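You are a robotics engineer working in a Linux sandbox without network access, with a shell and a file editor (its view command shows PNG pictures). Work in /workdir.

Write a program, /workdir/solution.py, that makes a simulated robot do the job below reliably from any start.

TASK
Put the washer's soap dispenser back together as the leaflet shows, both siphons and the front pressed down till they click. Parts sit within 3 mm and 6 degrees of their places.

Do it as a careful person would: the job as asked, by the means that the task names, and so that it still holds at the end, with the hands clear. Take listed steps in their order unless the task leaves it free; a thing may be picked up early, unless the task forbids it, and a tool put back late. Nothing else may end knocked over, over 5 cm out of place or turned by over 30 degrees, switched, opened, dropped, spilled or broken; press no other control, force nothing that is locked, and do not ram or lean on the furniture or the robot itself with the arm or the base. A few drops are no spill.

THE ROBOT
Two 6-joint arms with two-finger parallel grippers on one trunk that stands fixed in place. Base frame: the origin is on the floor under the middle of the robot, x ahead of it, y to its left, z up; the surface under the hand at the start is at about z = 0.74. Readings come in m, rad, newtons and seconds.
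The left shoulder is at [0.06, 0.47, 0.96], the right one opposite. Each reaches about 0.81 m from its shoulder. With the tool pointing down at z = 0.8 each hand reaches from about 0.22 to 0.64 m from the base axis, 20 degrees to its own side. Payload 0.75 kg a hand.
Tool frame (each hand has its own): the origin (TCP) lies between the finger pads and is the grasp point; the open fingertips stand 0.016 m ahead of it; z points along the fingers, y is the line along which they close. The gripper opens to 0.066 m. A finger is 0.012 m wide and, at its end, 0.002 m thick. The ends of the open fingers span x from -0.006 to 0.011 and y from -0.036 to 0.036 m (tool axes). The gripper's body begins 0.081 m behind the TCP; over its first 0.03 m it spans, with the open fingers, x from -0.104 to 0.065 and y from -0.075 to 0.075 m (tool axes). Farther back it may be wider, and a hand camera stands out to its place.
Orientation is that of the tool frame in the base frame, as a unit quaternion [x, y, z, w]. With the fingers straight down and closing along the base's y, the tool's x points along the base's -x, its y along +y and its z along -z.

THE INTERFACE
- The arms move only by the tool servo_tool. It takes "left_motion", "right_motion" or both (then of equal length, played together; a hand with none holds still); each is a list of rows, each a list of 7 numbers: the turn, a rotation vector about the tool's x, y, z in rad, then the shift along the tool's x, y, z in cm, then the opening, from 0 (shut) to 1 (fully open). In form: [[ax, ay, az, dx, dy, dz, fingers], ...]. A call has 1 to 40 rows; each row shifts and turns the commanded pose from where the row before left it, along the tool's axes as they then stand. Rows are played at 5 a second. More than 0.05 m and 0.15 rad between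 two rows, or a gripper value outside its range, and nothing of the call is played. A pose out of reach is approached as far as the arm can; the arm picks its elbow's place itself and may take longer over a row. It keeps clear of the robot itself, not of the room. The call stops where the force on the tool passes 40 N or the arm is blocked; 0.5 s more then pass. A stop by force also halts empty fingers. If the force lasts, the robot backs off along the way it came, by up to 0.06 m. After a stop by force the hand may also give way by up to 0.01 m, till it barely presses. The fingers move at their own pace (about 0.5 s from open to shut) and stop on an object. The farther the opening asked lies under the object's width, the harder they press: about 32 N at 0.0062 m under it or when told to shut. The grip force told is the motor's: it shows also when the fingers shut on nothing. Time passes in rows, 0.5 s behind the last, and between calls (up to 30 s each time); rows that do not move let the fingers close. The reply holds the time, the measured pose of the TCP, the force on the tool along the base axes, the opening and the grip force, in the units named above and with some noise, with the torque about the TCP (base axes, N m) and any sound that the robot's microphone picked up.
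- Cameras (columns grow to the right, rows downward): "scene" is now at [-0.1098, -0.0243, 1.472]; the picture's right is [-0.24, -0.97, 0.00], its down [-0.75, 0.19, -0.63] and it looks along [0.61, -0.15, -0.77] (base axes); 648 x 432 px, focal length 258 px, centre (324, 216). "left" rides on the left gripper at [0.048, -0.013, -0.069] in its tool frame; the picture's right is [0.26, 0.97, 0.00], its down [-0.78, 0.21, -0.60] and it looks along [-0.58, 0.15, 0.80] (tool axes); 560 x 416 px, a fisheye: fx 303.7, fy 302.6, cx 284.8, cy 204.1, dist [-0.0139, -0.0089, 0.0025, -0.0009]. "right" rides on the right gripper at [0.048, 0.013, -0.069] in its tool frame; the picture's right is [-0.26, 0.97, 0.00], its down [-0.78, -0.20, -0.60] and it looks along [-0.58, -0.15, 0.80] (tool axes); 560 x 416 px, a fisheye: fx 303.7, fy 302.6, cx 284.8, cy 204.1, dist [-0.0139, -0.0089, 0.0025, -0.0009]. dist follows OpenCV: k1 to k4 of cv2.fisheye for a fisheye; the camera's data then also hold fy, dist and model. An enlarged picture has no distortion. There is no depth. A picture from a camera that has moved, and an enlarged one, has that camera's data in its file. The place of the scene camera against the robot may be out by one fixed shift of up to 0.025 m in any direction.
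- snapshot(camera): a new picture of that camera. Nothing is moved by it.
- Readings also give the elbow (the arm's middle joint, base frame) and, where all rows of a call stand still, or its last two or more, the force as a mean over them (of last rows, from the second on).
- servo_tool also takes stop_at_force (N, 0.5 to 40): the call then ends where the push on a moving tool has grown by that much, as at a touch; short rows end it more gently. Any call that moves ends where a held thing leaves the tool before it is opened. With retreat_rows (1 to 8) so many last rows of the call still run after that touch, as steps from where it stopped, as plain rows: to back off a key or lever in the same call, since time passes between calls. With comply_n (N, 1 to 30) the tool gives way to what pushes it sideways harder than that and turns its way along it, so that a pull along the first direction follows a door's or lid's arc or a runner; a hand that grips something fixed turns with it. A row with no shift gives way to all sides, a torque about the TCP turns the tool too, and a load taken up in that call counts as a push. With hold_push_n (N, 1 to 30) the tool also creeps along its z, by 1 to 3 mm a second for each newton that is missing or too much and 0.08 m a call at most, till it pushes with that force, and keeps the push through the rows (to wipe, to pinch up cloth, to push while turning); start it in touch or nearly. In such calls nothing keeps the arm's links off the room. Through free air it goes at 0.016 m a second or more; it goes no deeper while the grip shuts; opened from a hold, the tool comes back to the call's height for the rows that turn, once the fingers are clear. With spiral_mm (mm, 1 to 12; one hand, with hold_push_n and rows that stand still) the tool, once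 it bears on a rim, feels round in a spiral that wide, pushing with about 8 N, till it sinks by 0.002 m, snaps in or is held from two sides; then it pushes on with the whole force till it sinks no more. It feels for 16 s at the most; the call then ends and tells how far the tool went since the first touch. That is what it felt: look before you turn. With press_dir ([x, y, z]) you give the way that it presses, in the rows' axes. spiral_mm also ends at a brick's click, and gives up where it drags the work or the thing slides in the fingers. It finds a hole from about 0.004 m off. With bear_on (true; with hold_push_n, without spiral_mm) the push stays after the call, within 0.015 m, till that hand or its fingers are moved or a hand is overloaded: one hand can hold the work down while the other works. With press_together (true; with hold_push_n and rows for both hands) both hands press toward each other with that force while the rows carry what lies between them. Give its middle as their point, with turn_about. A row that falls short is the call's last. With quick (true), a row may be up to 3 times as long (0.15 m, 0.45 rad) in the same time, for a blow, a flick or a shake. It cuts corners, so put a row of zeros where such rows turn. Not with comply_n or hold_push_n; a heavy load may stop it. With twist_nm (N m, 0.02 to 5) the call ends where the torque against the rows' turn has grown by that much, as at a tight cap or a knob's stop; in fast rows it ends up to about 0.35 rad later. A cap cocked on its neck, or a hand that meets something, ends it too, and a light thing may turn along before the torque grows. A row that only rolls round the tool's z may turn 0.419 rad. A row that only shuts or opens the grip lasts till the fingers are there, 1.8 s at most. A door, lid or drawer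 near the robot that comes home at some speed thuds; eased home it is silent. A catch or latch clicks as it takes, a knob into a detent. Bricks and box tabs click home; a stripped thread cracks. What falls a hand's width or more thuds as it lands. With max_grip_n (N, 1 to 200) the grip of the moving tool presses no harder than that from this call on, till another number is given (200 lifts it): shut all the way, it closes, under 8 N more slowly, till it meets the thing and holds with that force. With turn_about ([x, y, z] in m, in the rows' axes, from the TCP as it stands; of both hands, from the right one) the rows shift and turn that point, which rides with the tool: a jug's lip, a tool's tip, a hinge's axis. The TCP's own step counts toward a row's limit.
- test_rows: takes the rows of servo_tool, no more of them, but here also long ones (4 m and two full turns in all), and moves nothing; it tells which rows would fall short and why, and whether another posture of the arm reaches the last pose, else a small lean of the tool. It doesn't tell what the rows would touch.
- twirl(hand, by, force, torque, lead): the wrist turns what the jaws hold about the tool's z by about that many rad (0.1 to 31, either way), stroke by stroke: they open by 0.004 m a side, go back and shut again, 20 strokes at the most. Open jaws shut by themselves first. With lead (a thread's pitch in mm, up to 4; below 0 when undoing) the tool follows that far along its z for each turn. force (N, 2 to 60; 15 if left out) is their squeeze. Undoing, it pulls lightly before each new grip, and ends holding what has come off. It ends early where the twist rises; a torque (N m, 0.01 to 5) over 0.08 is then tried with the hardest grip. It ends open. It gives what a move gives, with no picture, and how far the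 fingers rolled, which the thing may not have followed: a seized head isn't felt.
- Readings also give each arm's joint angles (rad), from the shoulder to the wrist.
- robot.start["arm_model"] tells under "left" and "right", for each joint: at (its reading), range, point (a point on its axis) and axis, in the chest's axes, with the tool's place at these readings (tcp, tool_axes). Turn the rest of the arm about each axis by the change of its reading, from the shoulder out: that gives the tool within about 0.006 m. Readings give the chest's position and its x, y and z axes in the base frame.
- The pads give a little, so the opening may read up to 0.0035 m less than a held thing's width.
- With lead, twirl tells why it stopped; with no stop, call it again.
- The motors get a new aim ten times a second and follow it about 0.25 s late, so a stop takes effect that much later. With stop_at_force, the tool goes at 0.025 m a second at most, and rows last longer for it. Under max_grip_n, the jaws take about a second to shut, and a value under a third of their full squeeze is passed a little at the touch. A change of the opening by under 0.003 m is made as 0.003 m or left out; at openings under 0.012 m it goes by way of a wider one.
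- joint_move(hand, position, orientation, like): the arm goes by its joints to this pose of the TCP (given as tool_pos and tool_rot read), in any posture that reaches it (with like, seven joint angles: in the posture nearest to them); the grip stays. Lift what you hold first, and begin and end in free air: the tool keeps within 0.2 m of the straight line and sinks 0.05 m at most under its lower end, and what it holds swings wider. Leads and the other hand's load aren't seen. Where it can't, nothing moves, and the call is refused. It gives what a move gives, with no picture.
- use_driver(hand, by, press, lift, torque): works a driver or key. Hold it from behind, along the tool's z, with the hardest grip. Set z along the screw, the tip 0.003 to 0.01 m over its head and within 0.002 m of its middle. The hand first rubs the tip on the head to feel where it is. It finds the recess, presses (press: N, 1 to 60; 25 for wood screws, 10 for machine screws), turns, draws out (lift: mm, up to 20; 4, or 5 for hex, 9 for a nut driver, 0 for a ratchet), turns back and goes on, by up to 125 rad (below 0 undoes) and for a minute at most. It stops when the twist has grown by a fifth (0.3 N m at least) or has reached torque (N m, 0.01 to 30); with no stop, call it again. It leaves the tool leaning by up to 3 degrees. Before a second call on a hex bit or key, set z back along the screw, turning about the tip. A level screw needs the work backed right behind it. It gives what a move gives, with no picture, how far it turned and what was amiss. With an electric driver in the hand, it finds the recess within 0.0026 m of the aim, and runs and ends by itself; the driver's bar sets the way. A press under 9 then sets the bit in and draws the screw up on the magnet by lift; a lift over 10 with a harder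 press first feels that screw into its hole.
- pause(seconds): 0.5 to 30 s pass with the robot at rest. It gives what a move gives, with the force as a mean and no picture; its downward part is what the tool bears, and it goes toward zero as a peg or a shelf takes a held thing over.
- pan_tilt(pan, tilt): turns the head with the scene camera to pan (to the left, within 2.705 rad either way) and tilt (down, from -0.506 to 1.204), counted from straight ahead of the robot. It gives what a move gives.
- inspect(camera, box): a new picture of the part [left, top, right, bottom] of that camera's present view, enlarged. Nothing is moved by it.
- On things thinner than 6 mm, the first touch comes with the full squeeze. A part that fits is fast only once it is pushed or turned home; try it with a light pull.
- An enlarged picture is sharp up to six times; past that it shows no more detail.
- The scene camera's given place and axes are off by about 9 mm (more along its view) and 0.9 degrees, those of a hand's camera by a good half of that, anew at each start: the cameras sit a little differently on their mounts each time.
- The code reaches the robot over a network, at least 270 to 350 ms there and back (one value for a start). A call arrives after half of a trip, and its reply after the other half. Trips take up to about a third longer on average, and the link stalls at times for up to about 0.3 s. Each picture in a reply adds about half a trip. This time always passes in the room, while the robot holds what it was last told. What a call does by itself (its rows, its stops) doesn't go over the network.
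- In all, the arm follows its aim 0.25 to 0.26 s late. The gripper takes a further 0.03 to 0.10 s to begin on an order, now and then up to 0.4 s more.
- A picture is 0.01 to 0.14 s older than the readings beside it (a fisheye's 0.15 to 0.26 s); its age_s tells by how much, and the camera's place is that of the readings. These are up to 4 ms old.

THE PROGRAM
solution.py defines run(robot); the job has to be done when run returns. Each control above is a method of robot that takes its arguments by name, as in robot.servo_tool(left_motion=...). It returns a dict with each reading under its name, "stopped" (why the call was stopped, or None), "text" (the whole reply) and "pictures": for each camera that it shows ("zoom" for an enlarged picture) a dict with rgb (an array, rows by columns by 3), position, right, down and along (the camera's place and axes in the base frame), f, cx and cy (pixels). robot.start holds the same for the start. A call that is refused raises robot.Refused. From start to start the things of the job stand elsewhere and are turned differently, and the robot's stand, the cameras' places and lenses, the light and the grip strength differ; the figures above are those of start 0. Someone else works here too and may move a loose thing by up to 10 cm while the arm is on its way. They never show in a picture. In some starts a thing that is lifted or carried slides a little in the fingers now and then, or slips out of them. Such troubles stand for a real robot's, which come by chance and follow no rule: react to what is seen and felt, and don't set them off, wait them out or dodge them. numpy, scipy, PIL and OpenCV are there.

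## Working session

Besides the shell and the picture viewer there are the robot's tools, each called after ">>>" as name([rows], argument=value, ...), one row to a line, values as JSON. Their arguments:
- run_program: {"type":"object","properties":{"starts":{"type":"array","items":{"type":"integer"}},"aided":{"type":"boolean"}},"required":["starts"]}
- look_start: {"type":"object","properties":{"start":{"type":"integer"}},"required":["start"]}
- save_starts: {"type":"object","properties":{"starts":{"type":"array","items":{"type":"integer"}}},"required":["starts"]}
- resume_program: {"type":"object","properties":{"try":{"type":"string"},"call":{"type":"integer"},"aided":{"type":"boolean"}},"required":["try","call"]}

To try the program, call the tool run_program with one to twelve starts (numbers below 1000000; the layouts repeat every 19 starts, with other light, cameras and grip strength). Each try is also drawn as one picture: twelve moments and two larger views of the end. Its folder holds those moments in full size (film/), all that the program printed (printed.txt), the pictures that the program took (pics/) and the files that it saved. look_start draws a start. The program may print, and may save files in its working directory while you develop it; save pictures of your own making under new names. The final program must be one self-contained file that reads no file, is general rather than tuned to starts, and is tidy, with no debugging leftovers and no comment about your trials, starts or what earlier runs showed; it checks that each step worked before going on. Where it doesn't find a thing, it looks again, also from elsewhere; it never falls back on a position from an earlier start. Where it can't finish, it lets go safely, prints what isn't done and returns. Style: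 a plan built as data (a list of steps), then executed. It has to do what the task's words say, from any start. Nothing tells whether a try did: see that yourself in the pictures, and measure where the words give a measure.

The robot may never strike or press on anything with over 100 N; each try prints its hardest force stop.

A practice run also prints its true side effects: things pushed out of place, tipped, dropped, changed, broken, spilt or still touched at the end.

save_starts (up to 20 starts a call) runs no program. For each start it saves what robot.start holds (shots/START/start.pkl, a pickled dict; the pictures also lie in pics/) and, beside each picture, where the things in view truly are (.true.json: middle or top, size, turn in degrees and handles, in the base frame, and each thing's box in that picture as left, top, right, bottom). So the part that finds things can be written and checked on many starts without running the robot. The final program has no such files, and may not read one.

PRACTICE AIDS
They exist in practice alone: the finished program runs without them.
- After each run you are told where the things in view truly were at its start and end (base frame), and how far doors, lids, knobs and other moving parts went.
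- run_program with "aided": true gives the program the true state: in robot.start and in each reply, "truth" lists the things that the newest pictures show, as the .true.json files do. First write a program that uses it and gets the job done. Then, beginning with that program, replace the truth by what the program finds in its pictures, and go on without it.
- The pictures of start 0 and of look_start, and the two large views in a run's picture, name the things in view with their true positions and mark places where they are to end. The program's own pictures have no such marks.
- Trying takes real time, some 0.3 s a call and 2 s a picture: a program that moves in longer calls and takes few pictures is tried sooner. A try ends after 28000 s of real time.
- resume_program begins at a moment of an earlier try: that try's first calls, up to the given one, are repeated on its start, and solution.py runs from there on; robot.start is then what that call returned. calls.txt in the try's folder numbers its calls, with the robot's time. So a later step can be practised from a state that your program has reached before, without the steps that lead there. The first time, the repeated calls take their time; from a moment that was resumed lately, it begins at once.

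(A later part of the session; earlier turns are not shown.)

View /tmp/s49.jpg

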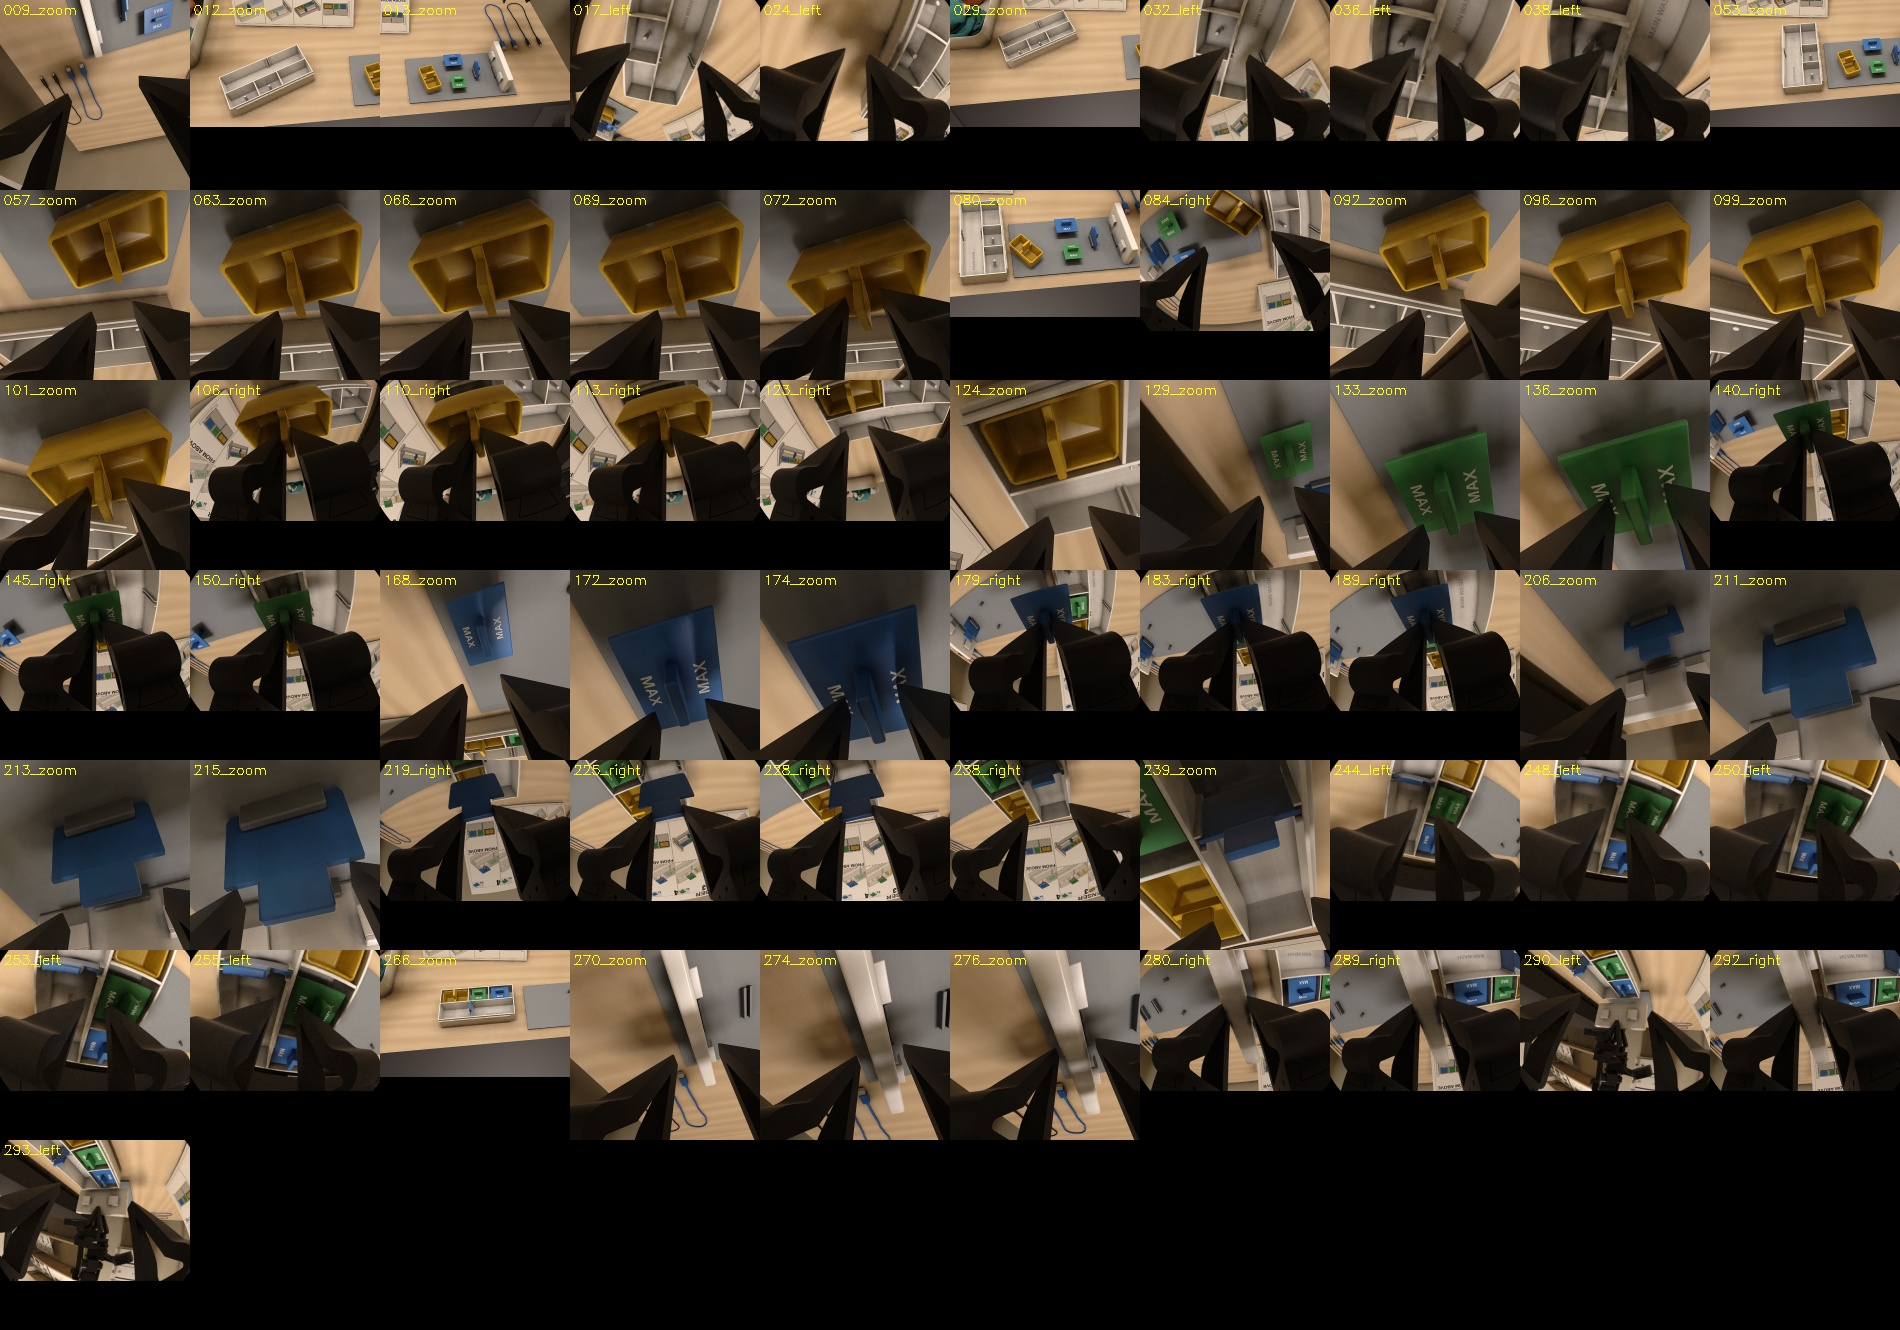

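View /tmp/s57.jpg

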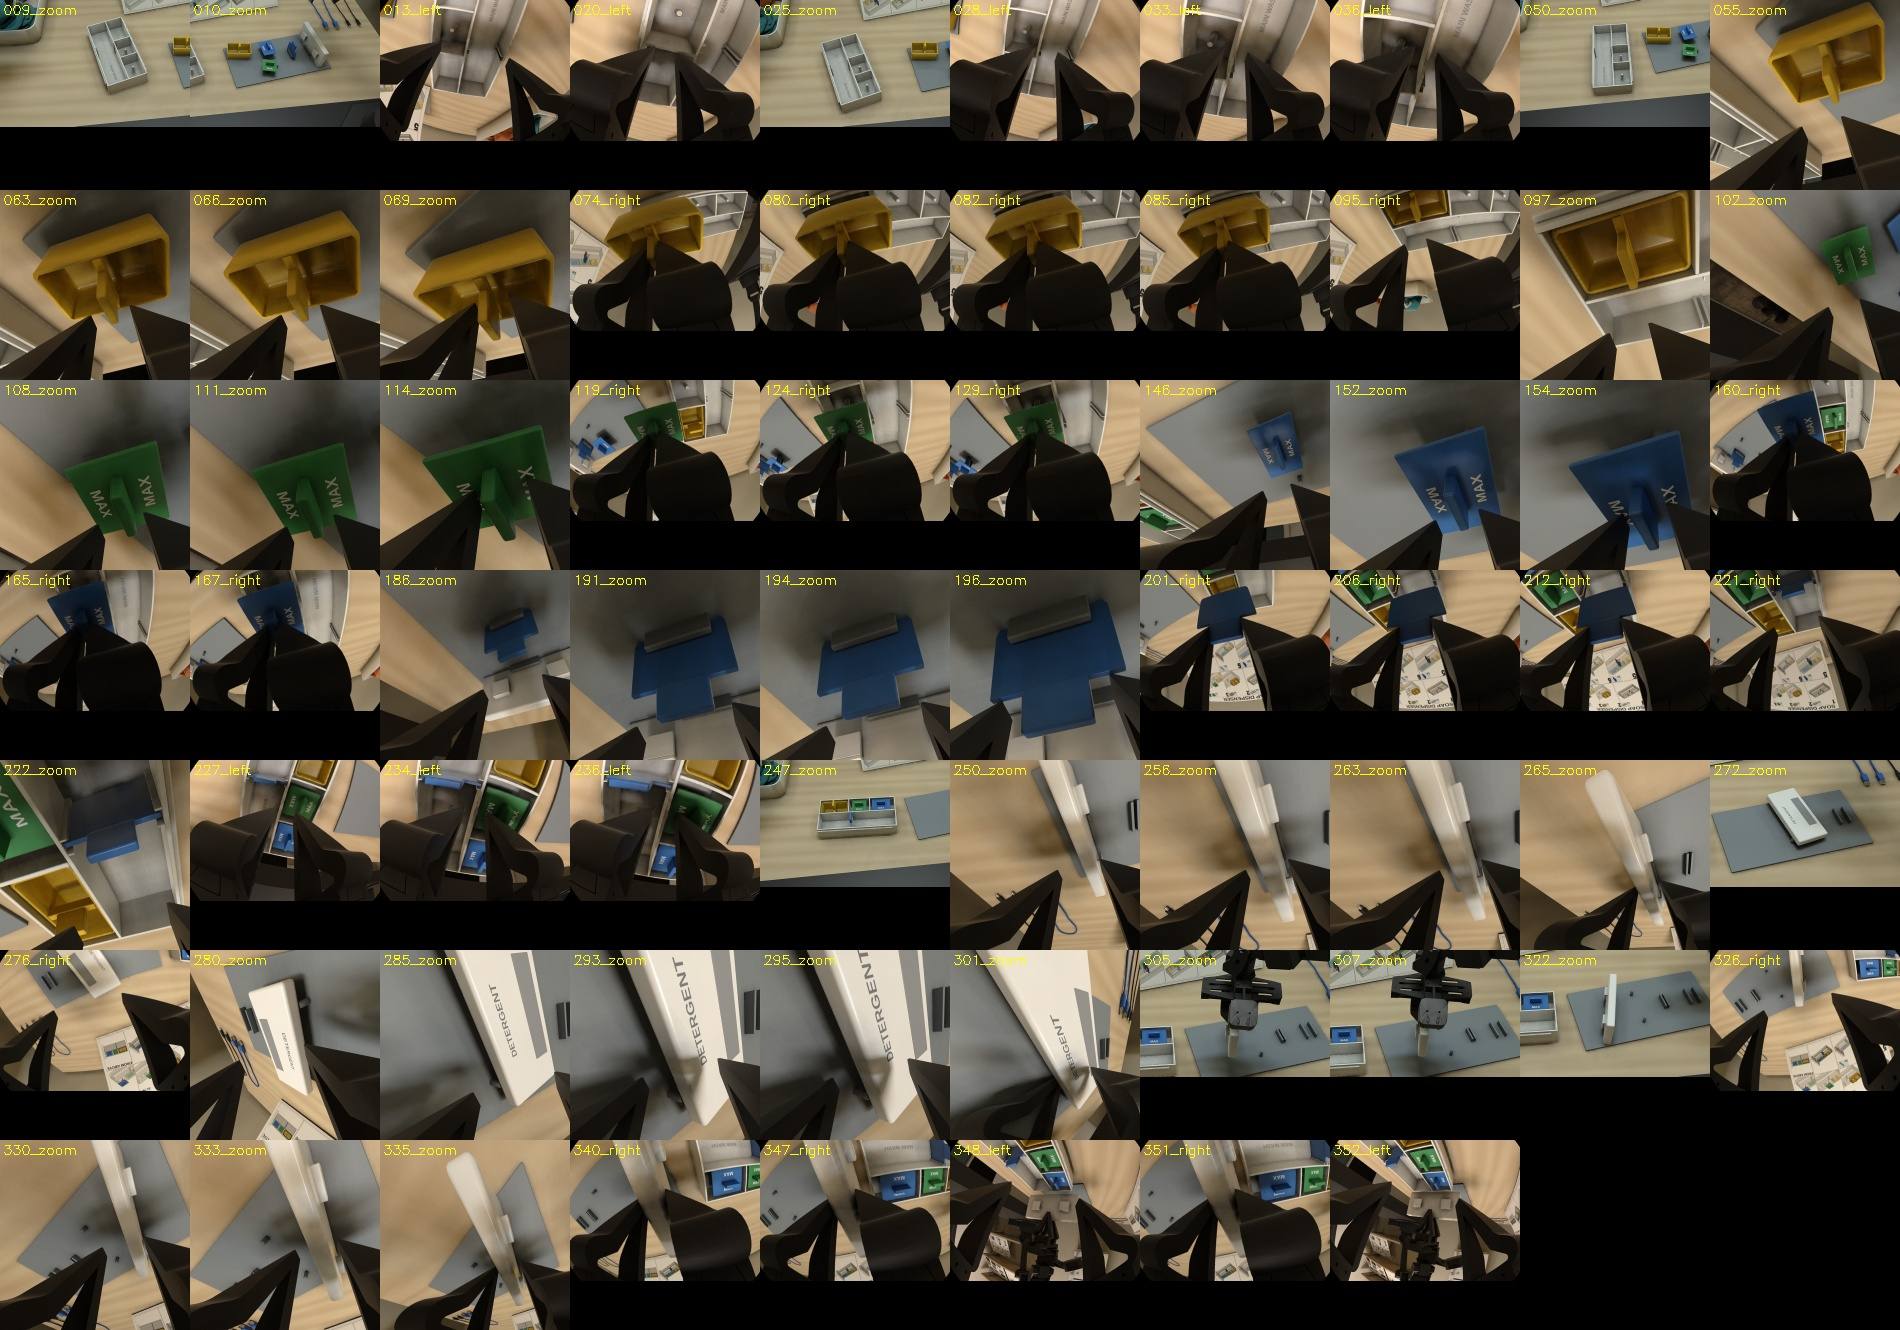

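View /tmp/s51.jpg

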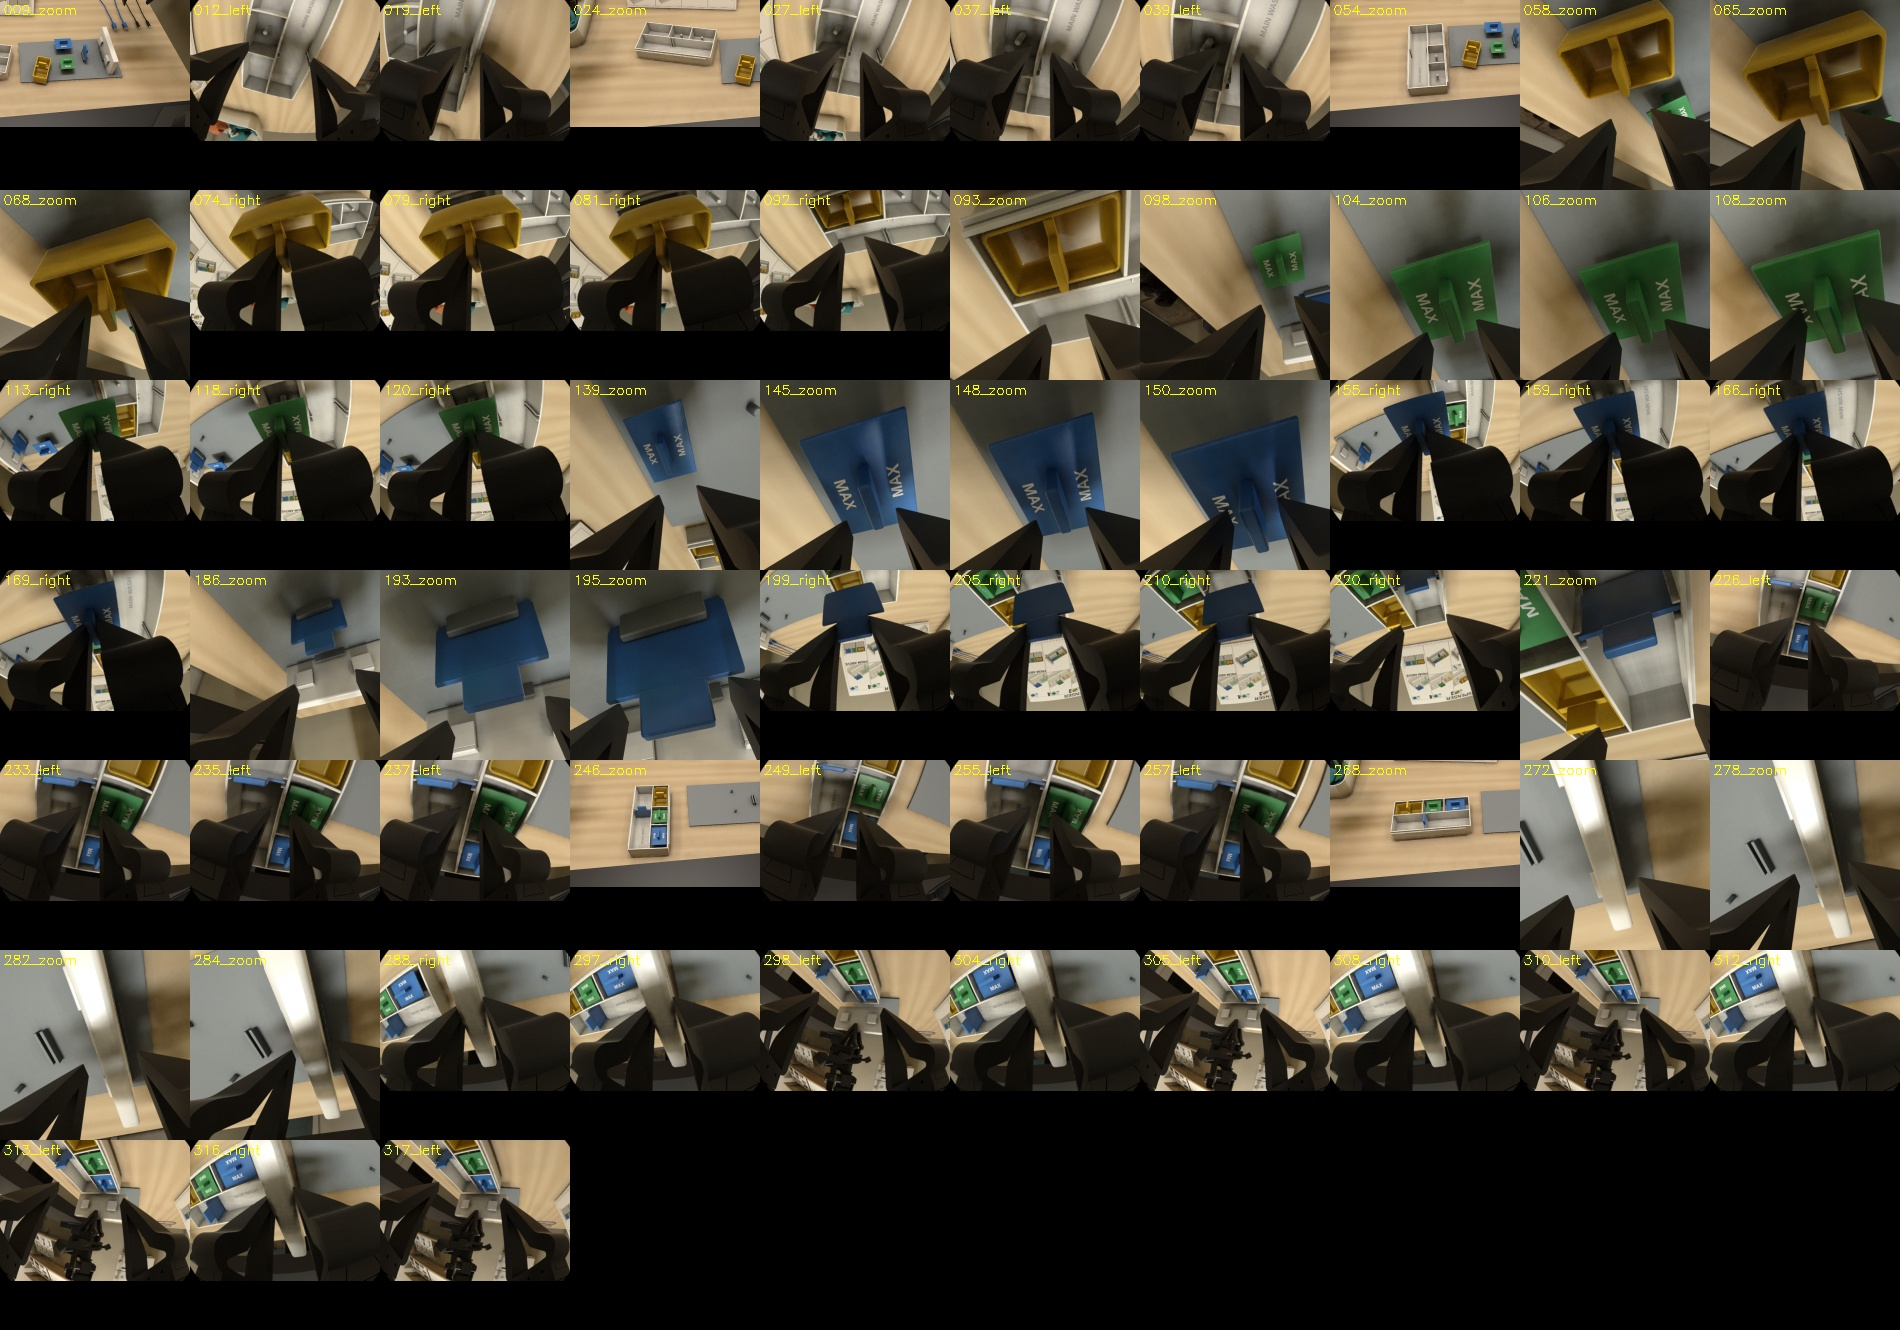

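View /tmp/s55.jpg

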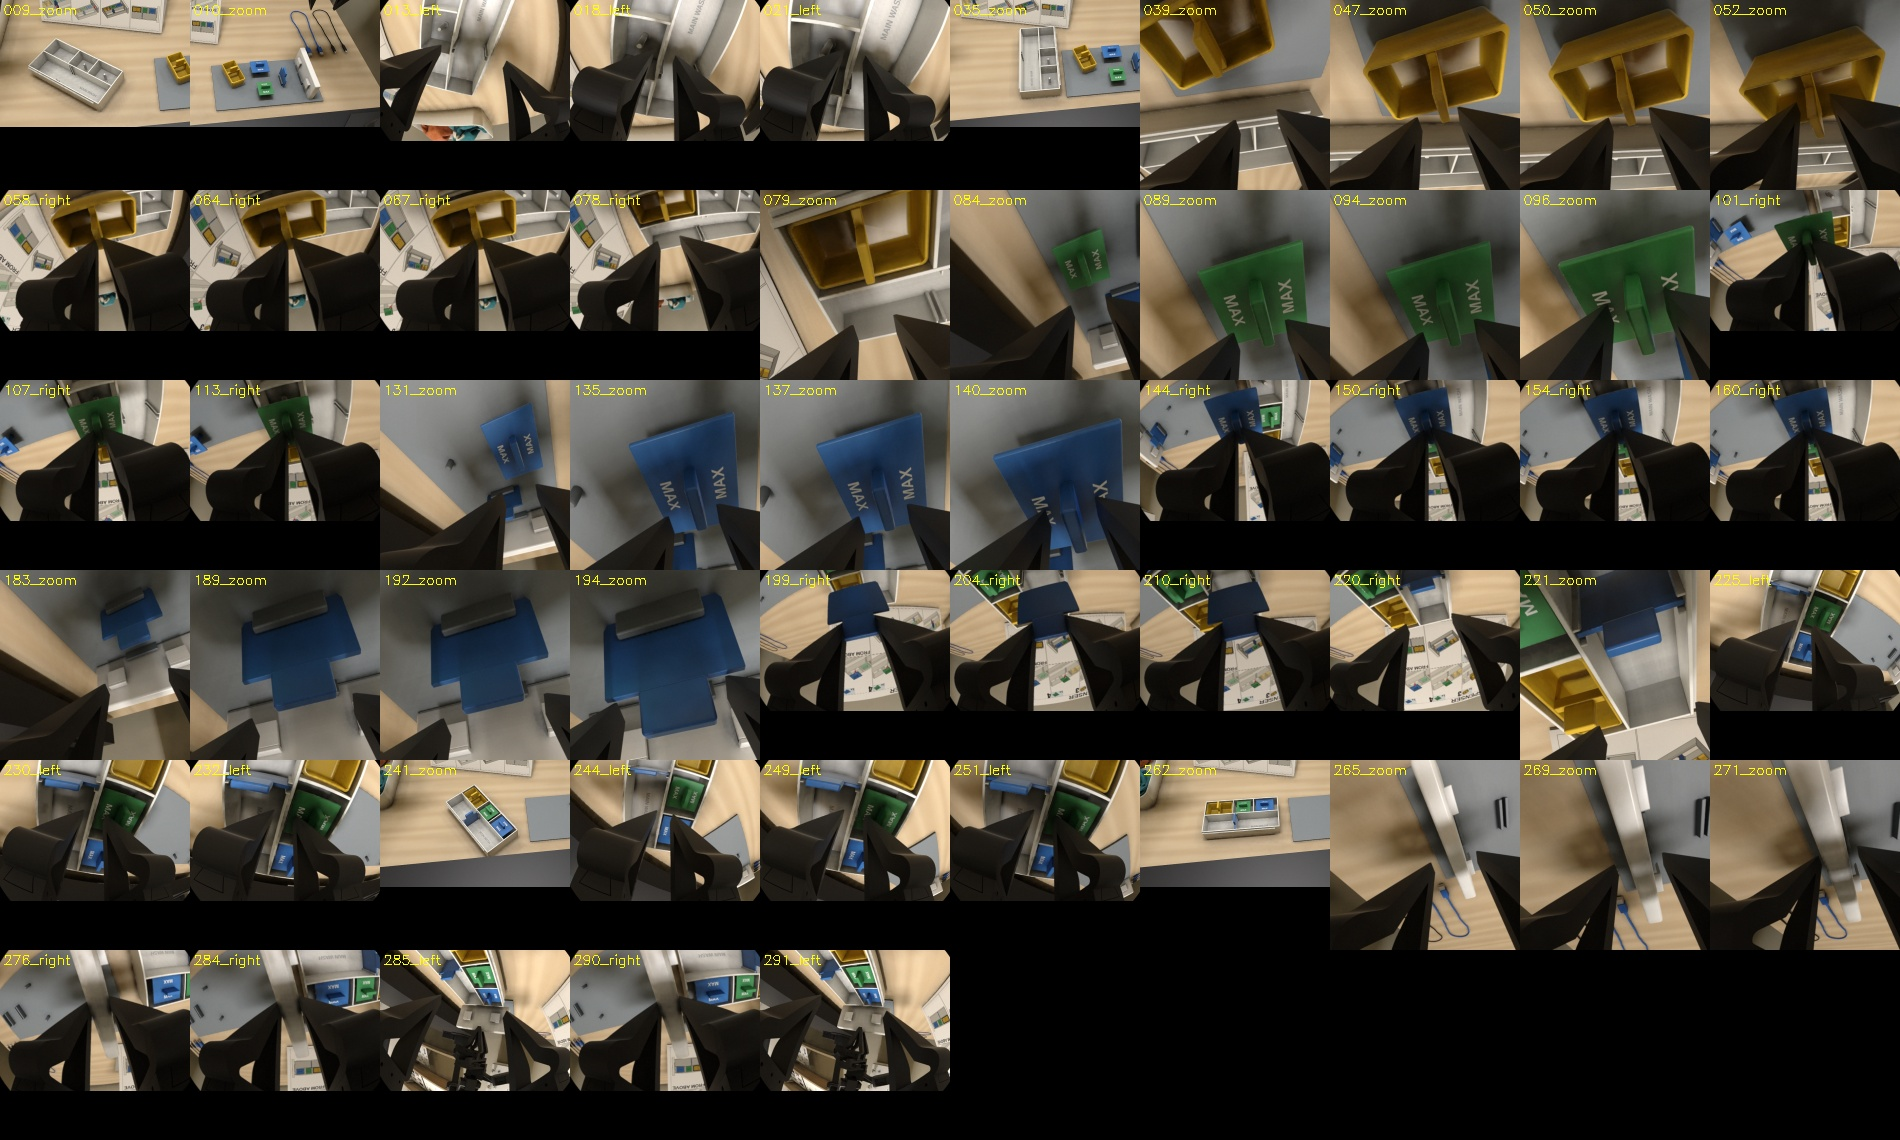

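```bash
cd /workdir; ls runs | grep -E "_start(49|5[0-8])$"; for s in 49 50 51 52 53 54 55 56 57 58; do cmp solution.py runs/054_start$s/solution.py && echo same $s; done; grep -nE "truth|pickle|imwrite|imread|\bopen\(|_RESUME|debug" solution.py; tail -38 solution.py
```

```text
054_start49
054_start50
054_start51
054_start52
054_start53
054_start54
054_start55
054_start56
054_start57
054_start58
same 49
same 50
same 51
same 52
same 53
same 54
same 55
same 56
same 57
same 58
                action()
            except Trouble as trouble:
                print("While letting go:", trouble)


PLAN = [
    ("get_ready",),
    ("survey",),
    ("bring_tray", "alongside"),
    ("put_in", "insert"),
    ("put_in", "bleach siphon"),
    ("put_in", "softener siphon"),
    ("put_in", "divider"),
    ("bring_tray", "end on"),
    ("put_in", "front"),
    ("clear_away",),
]
TRIES = 8


def run(robot):
    job = Job(robot)
    for number, (step, *things) in enumerate(PLAN):
        trouble = None
        for _ in range(TRIES):
            try:
                if trouble:
                    job.recover(trouble)
                getattr(job, step)(*things)
                break
            except (Trouble, robot.Refused) as new:
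                trouble = new if isinstance(new, Trouble) else Trouble(str(new))
                print("Trouble:", trouble)
        else:
            job.give_up()
            print("Not done:", "; ".join(" ".join(left) for left in PLAN[number:]))
            return
    print("The dispenser is put together.")
```

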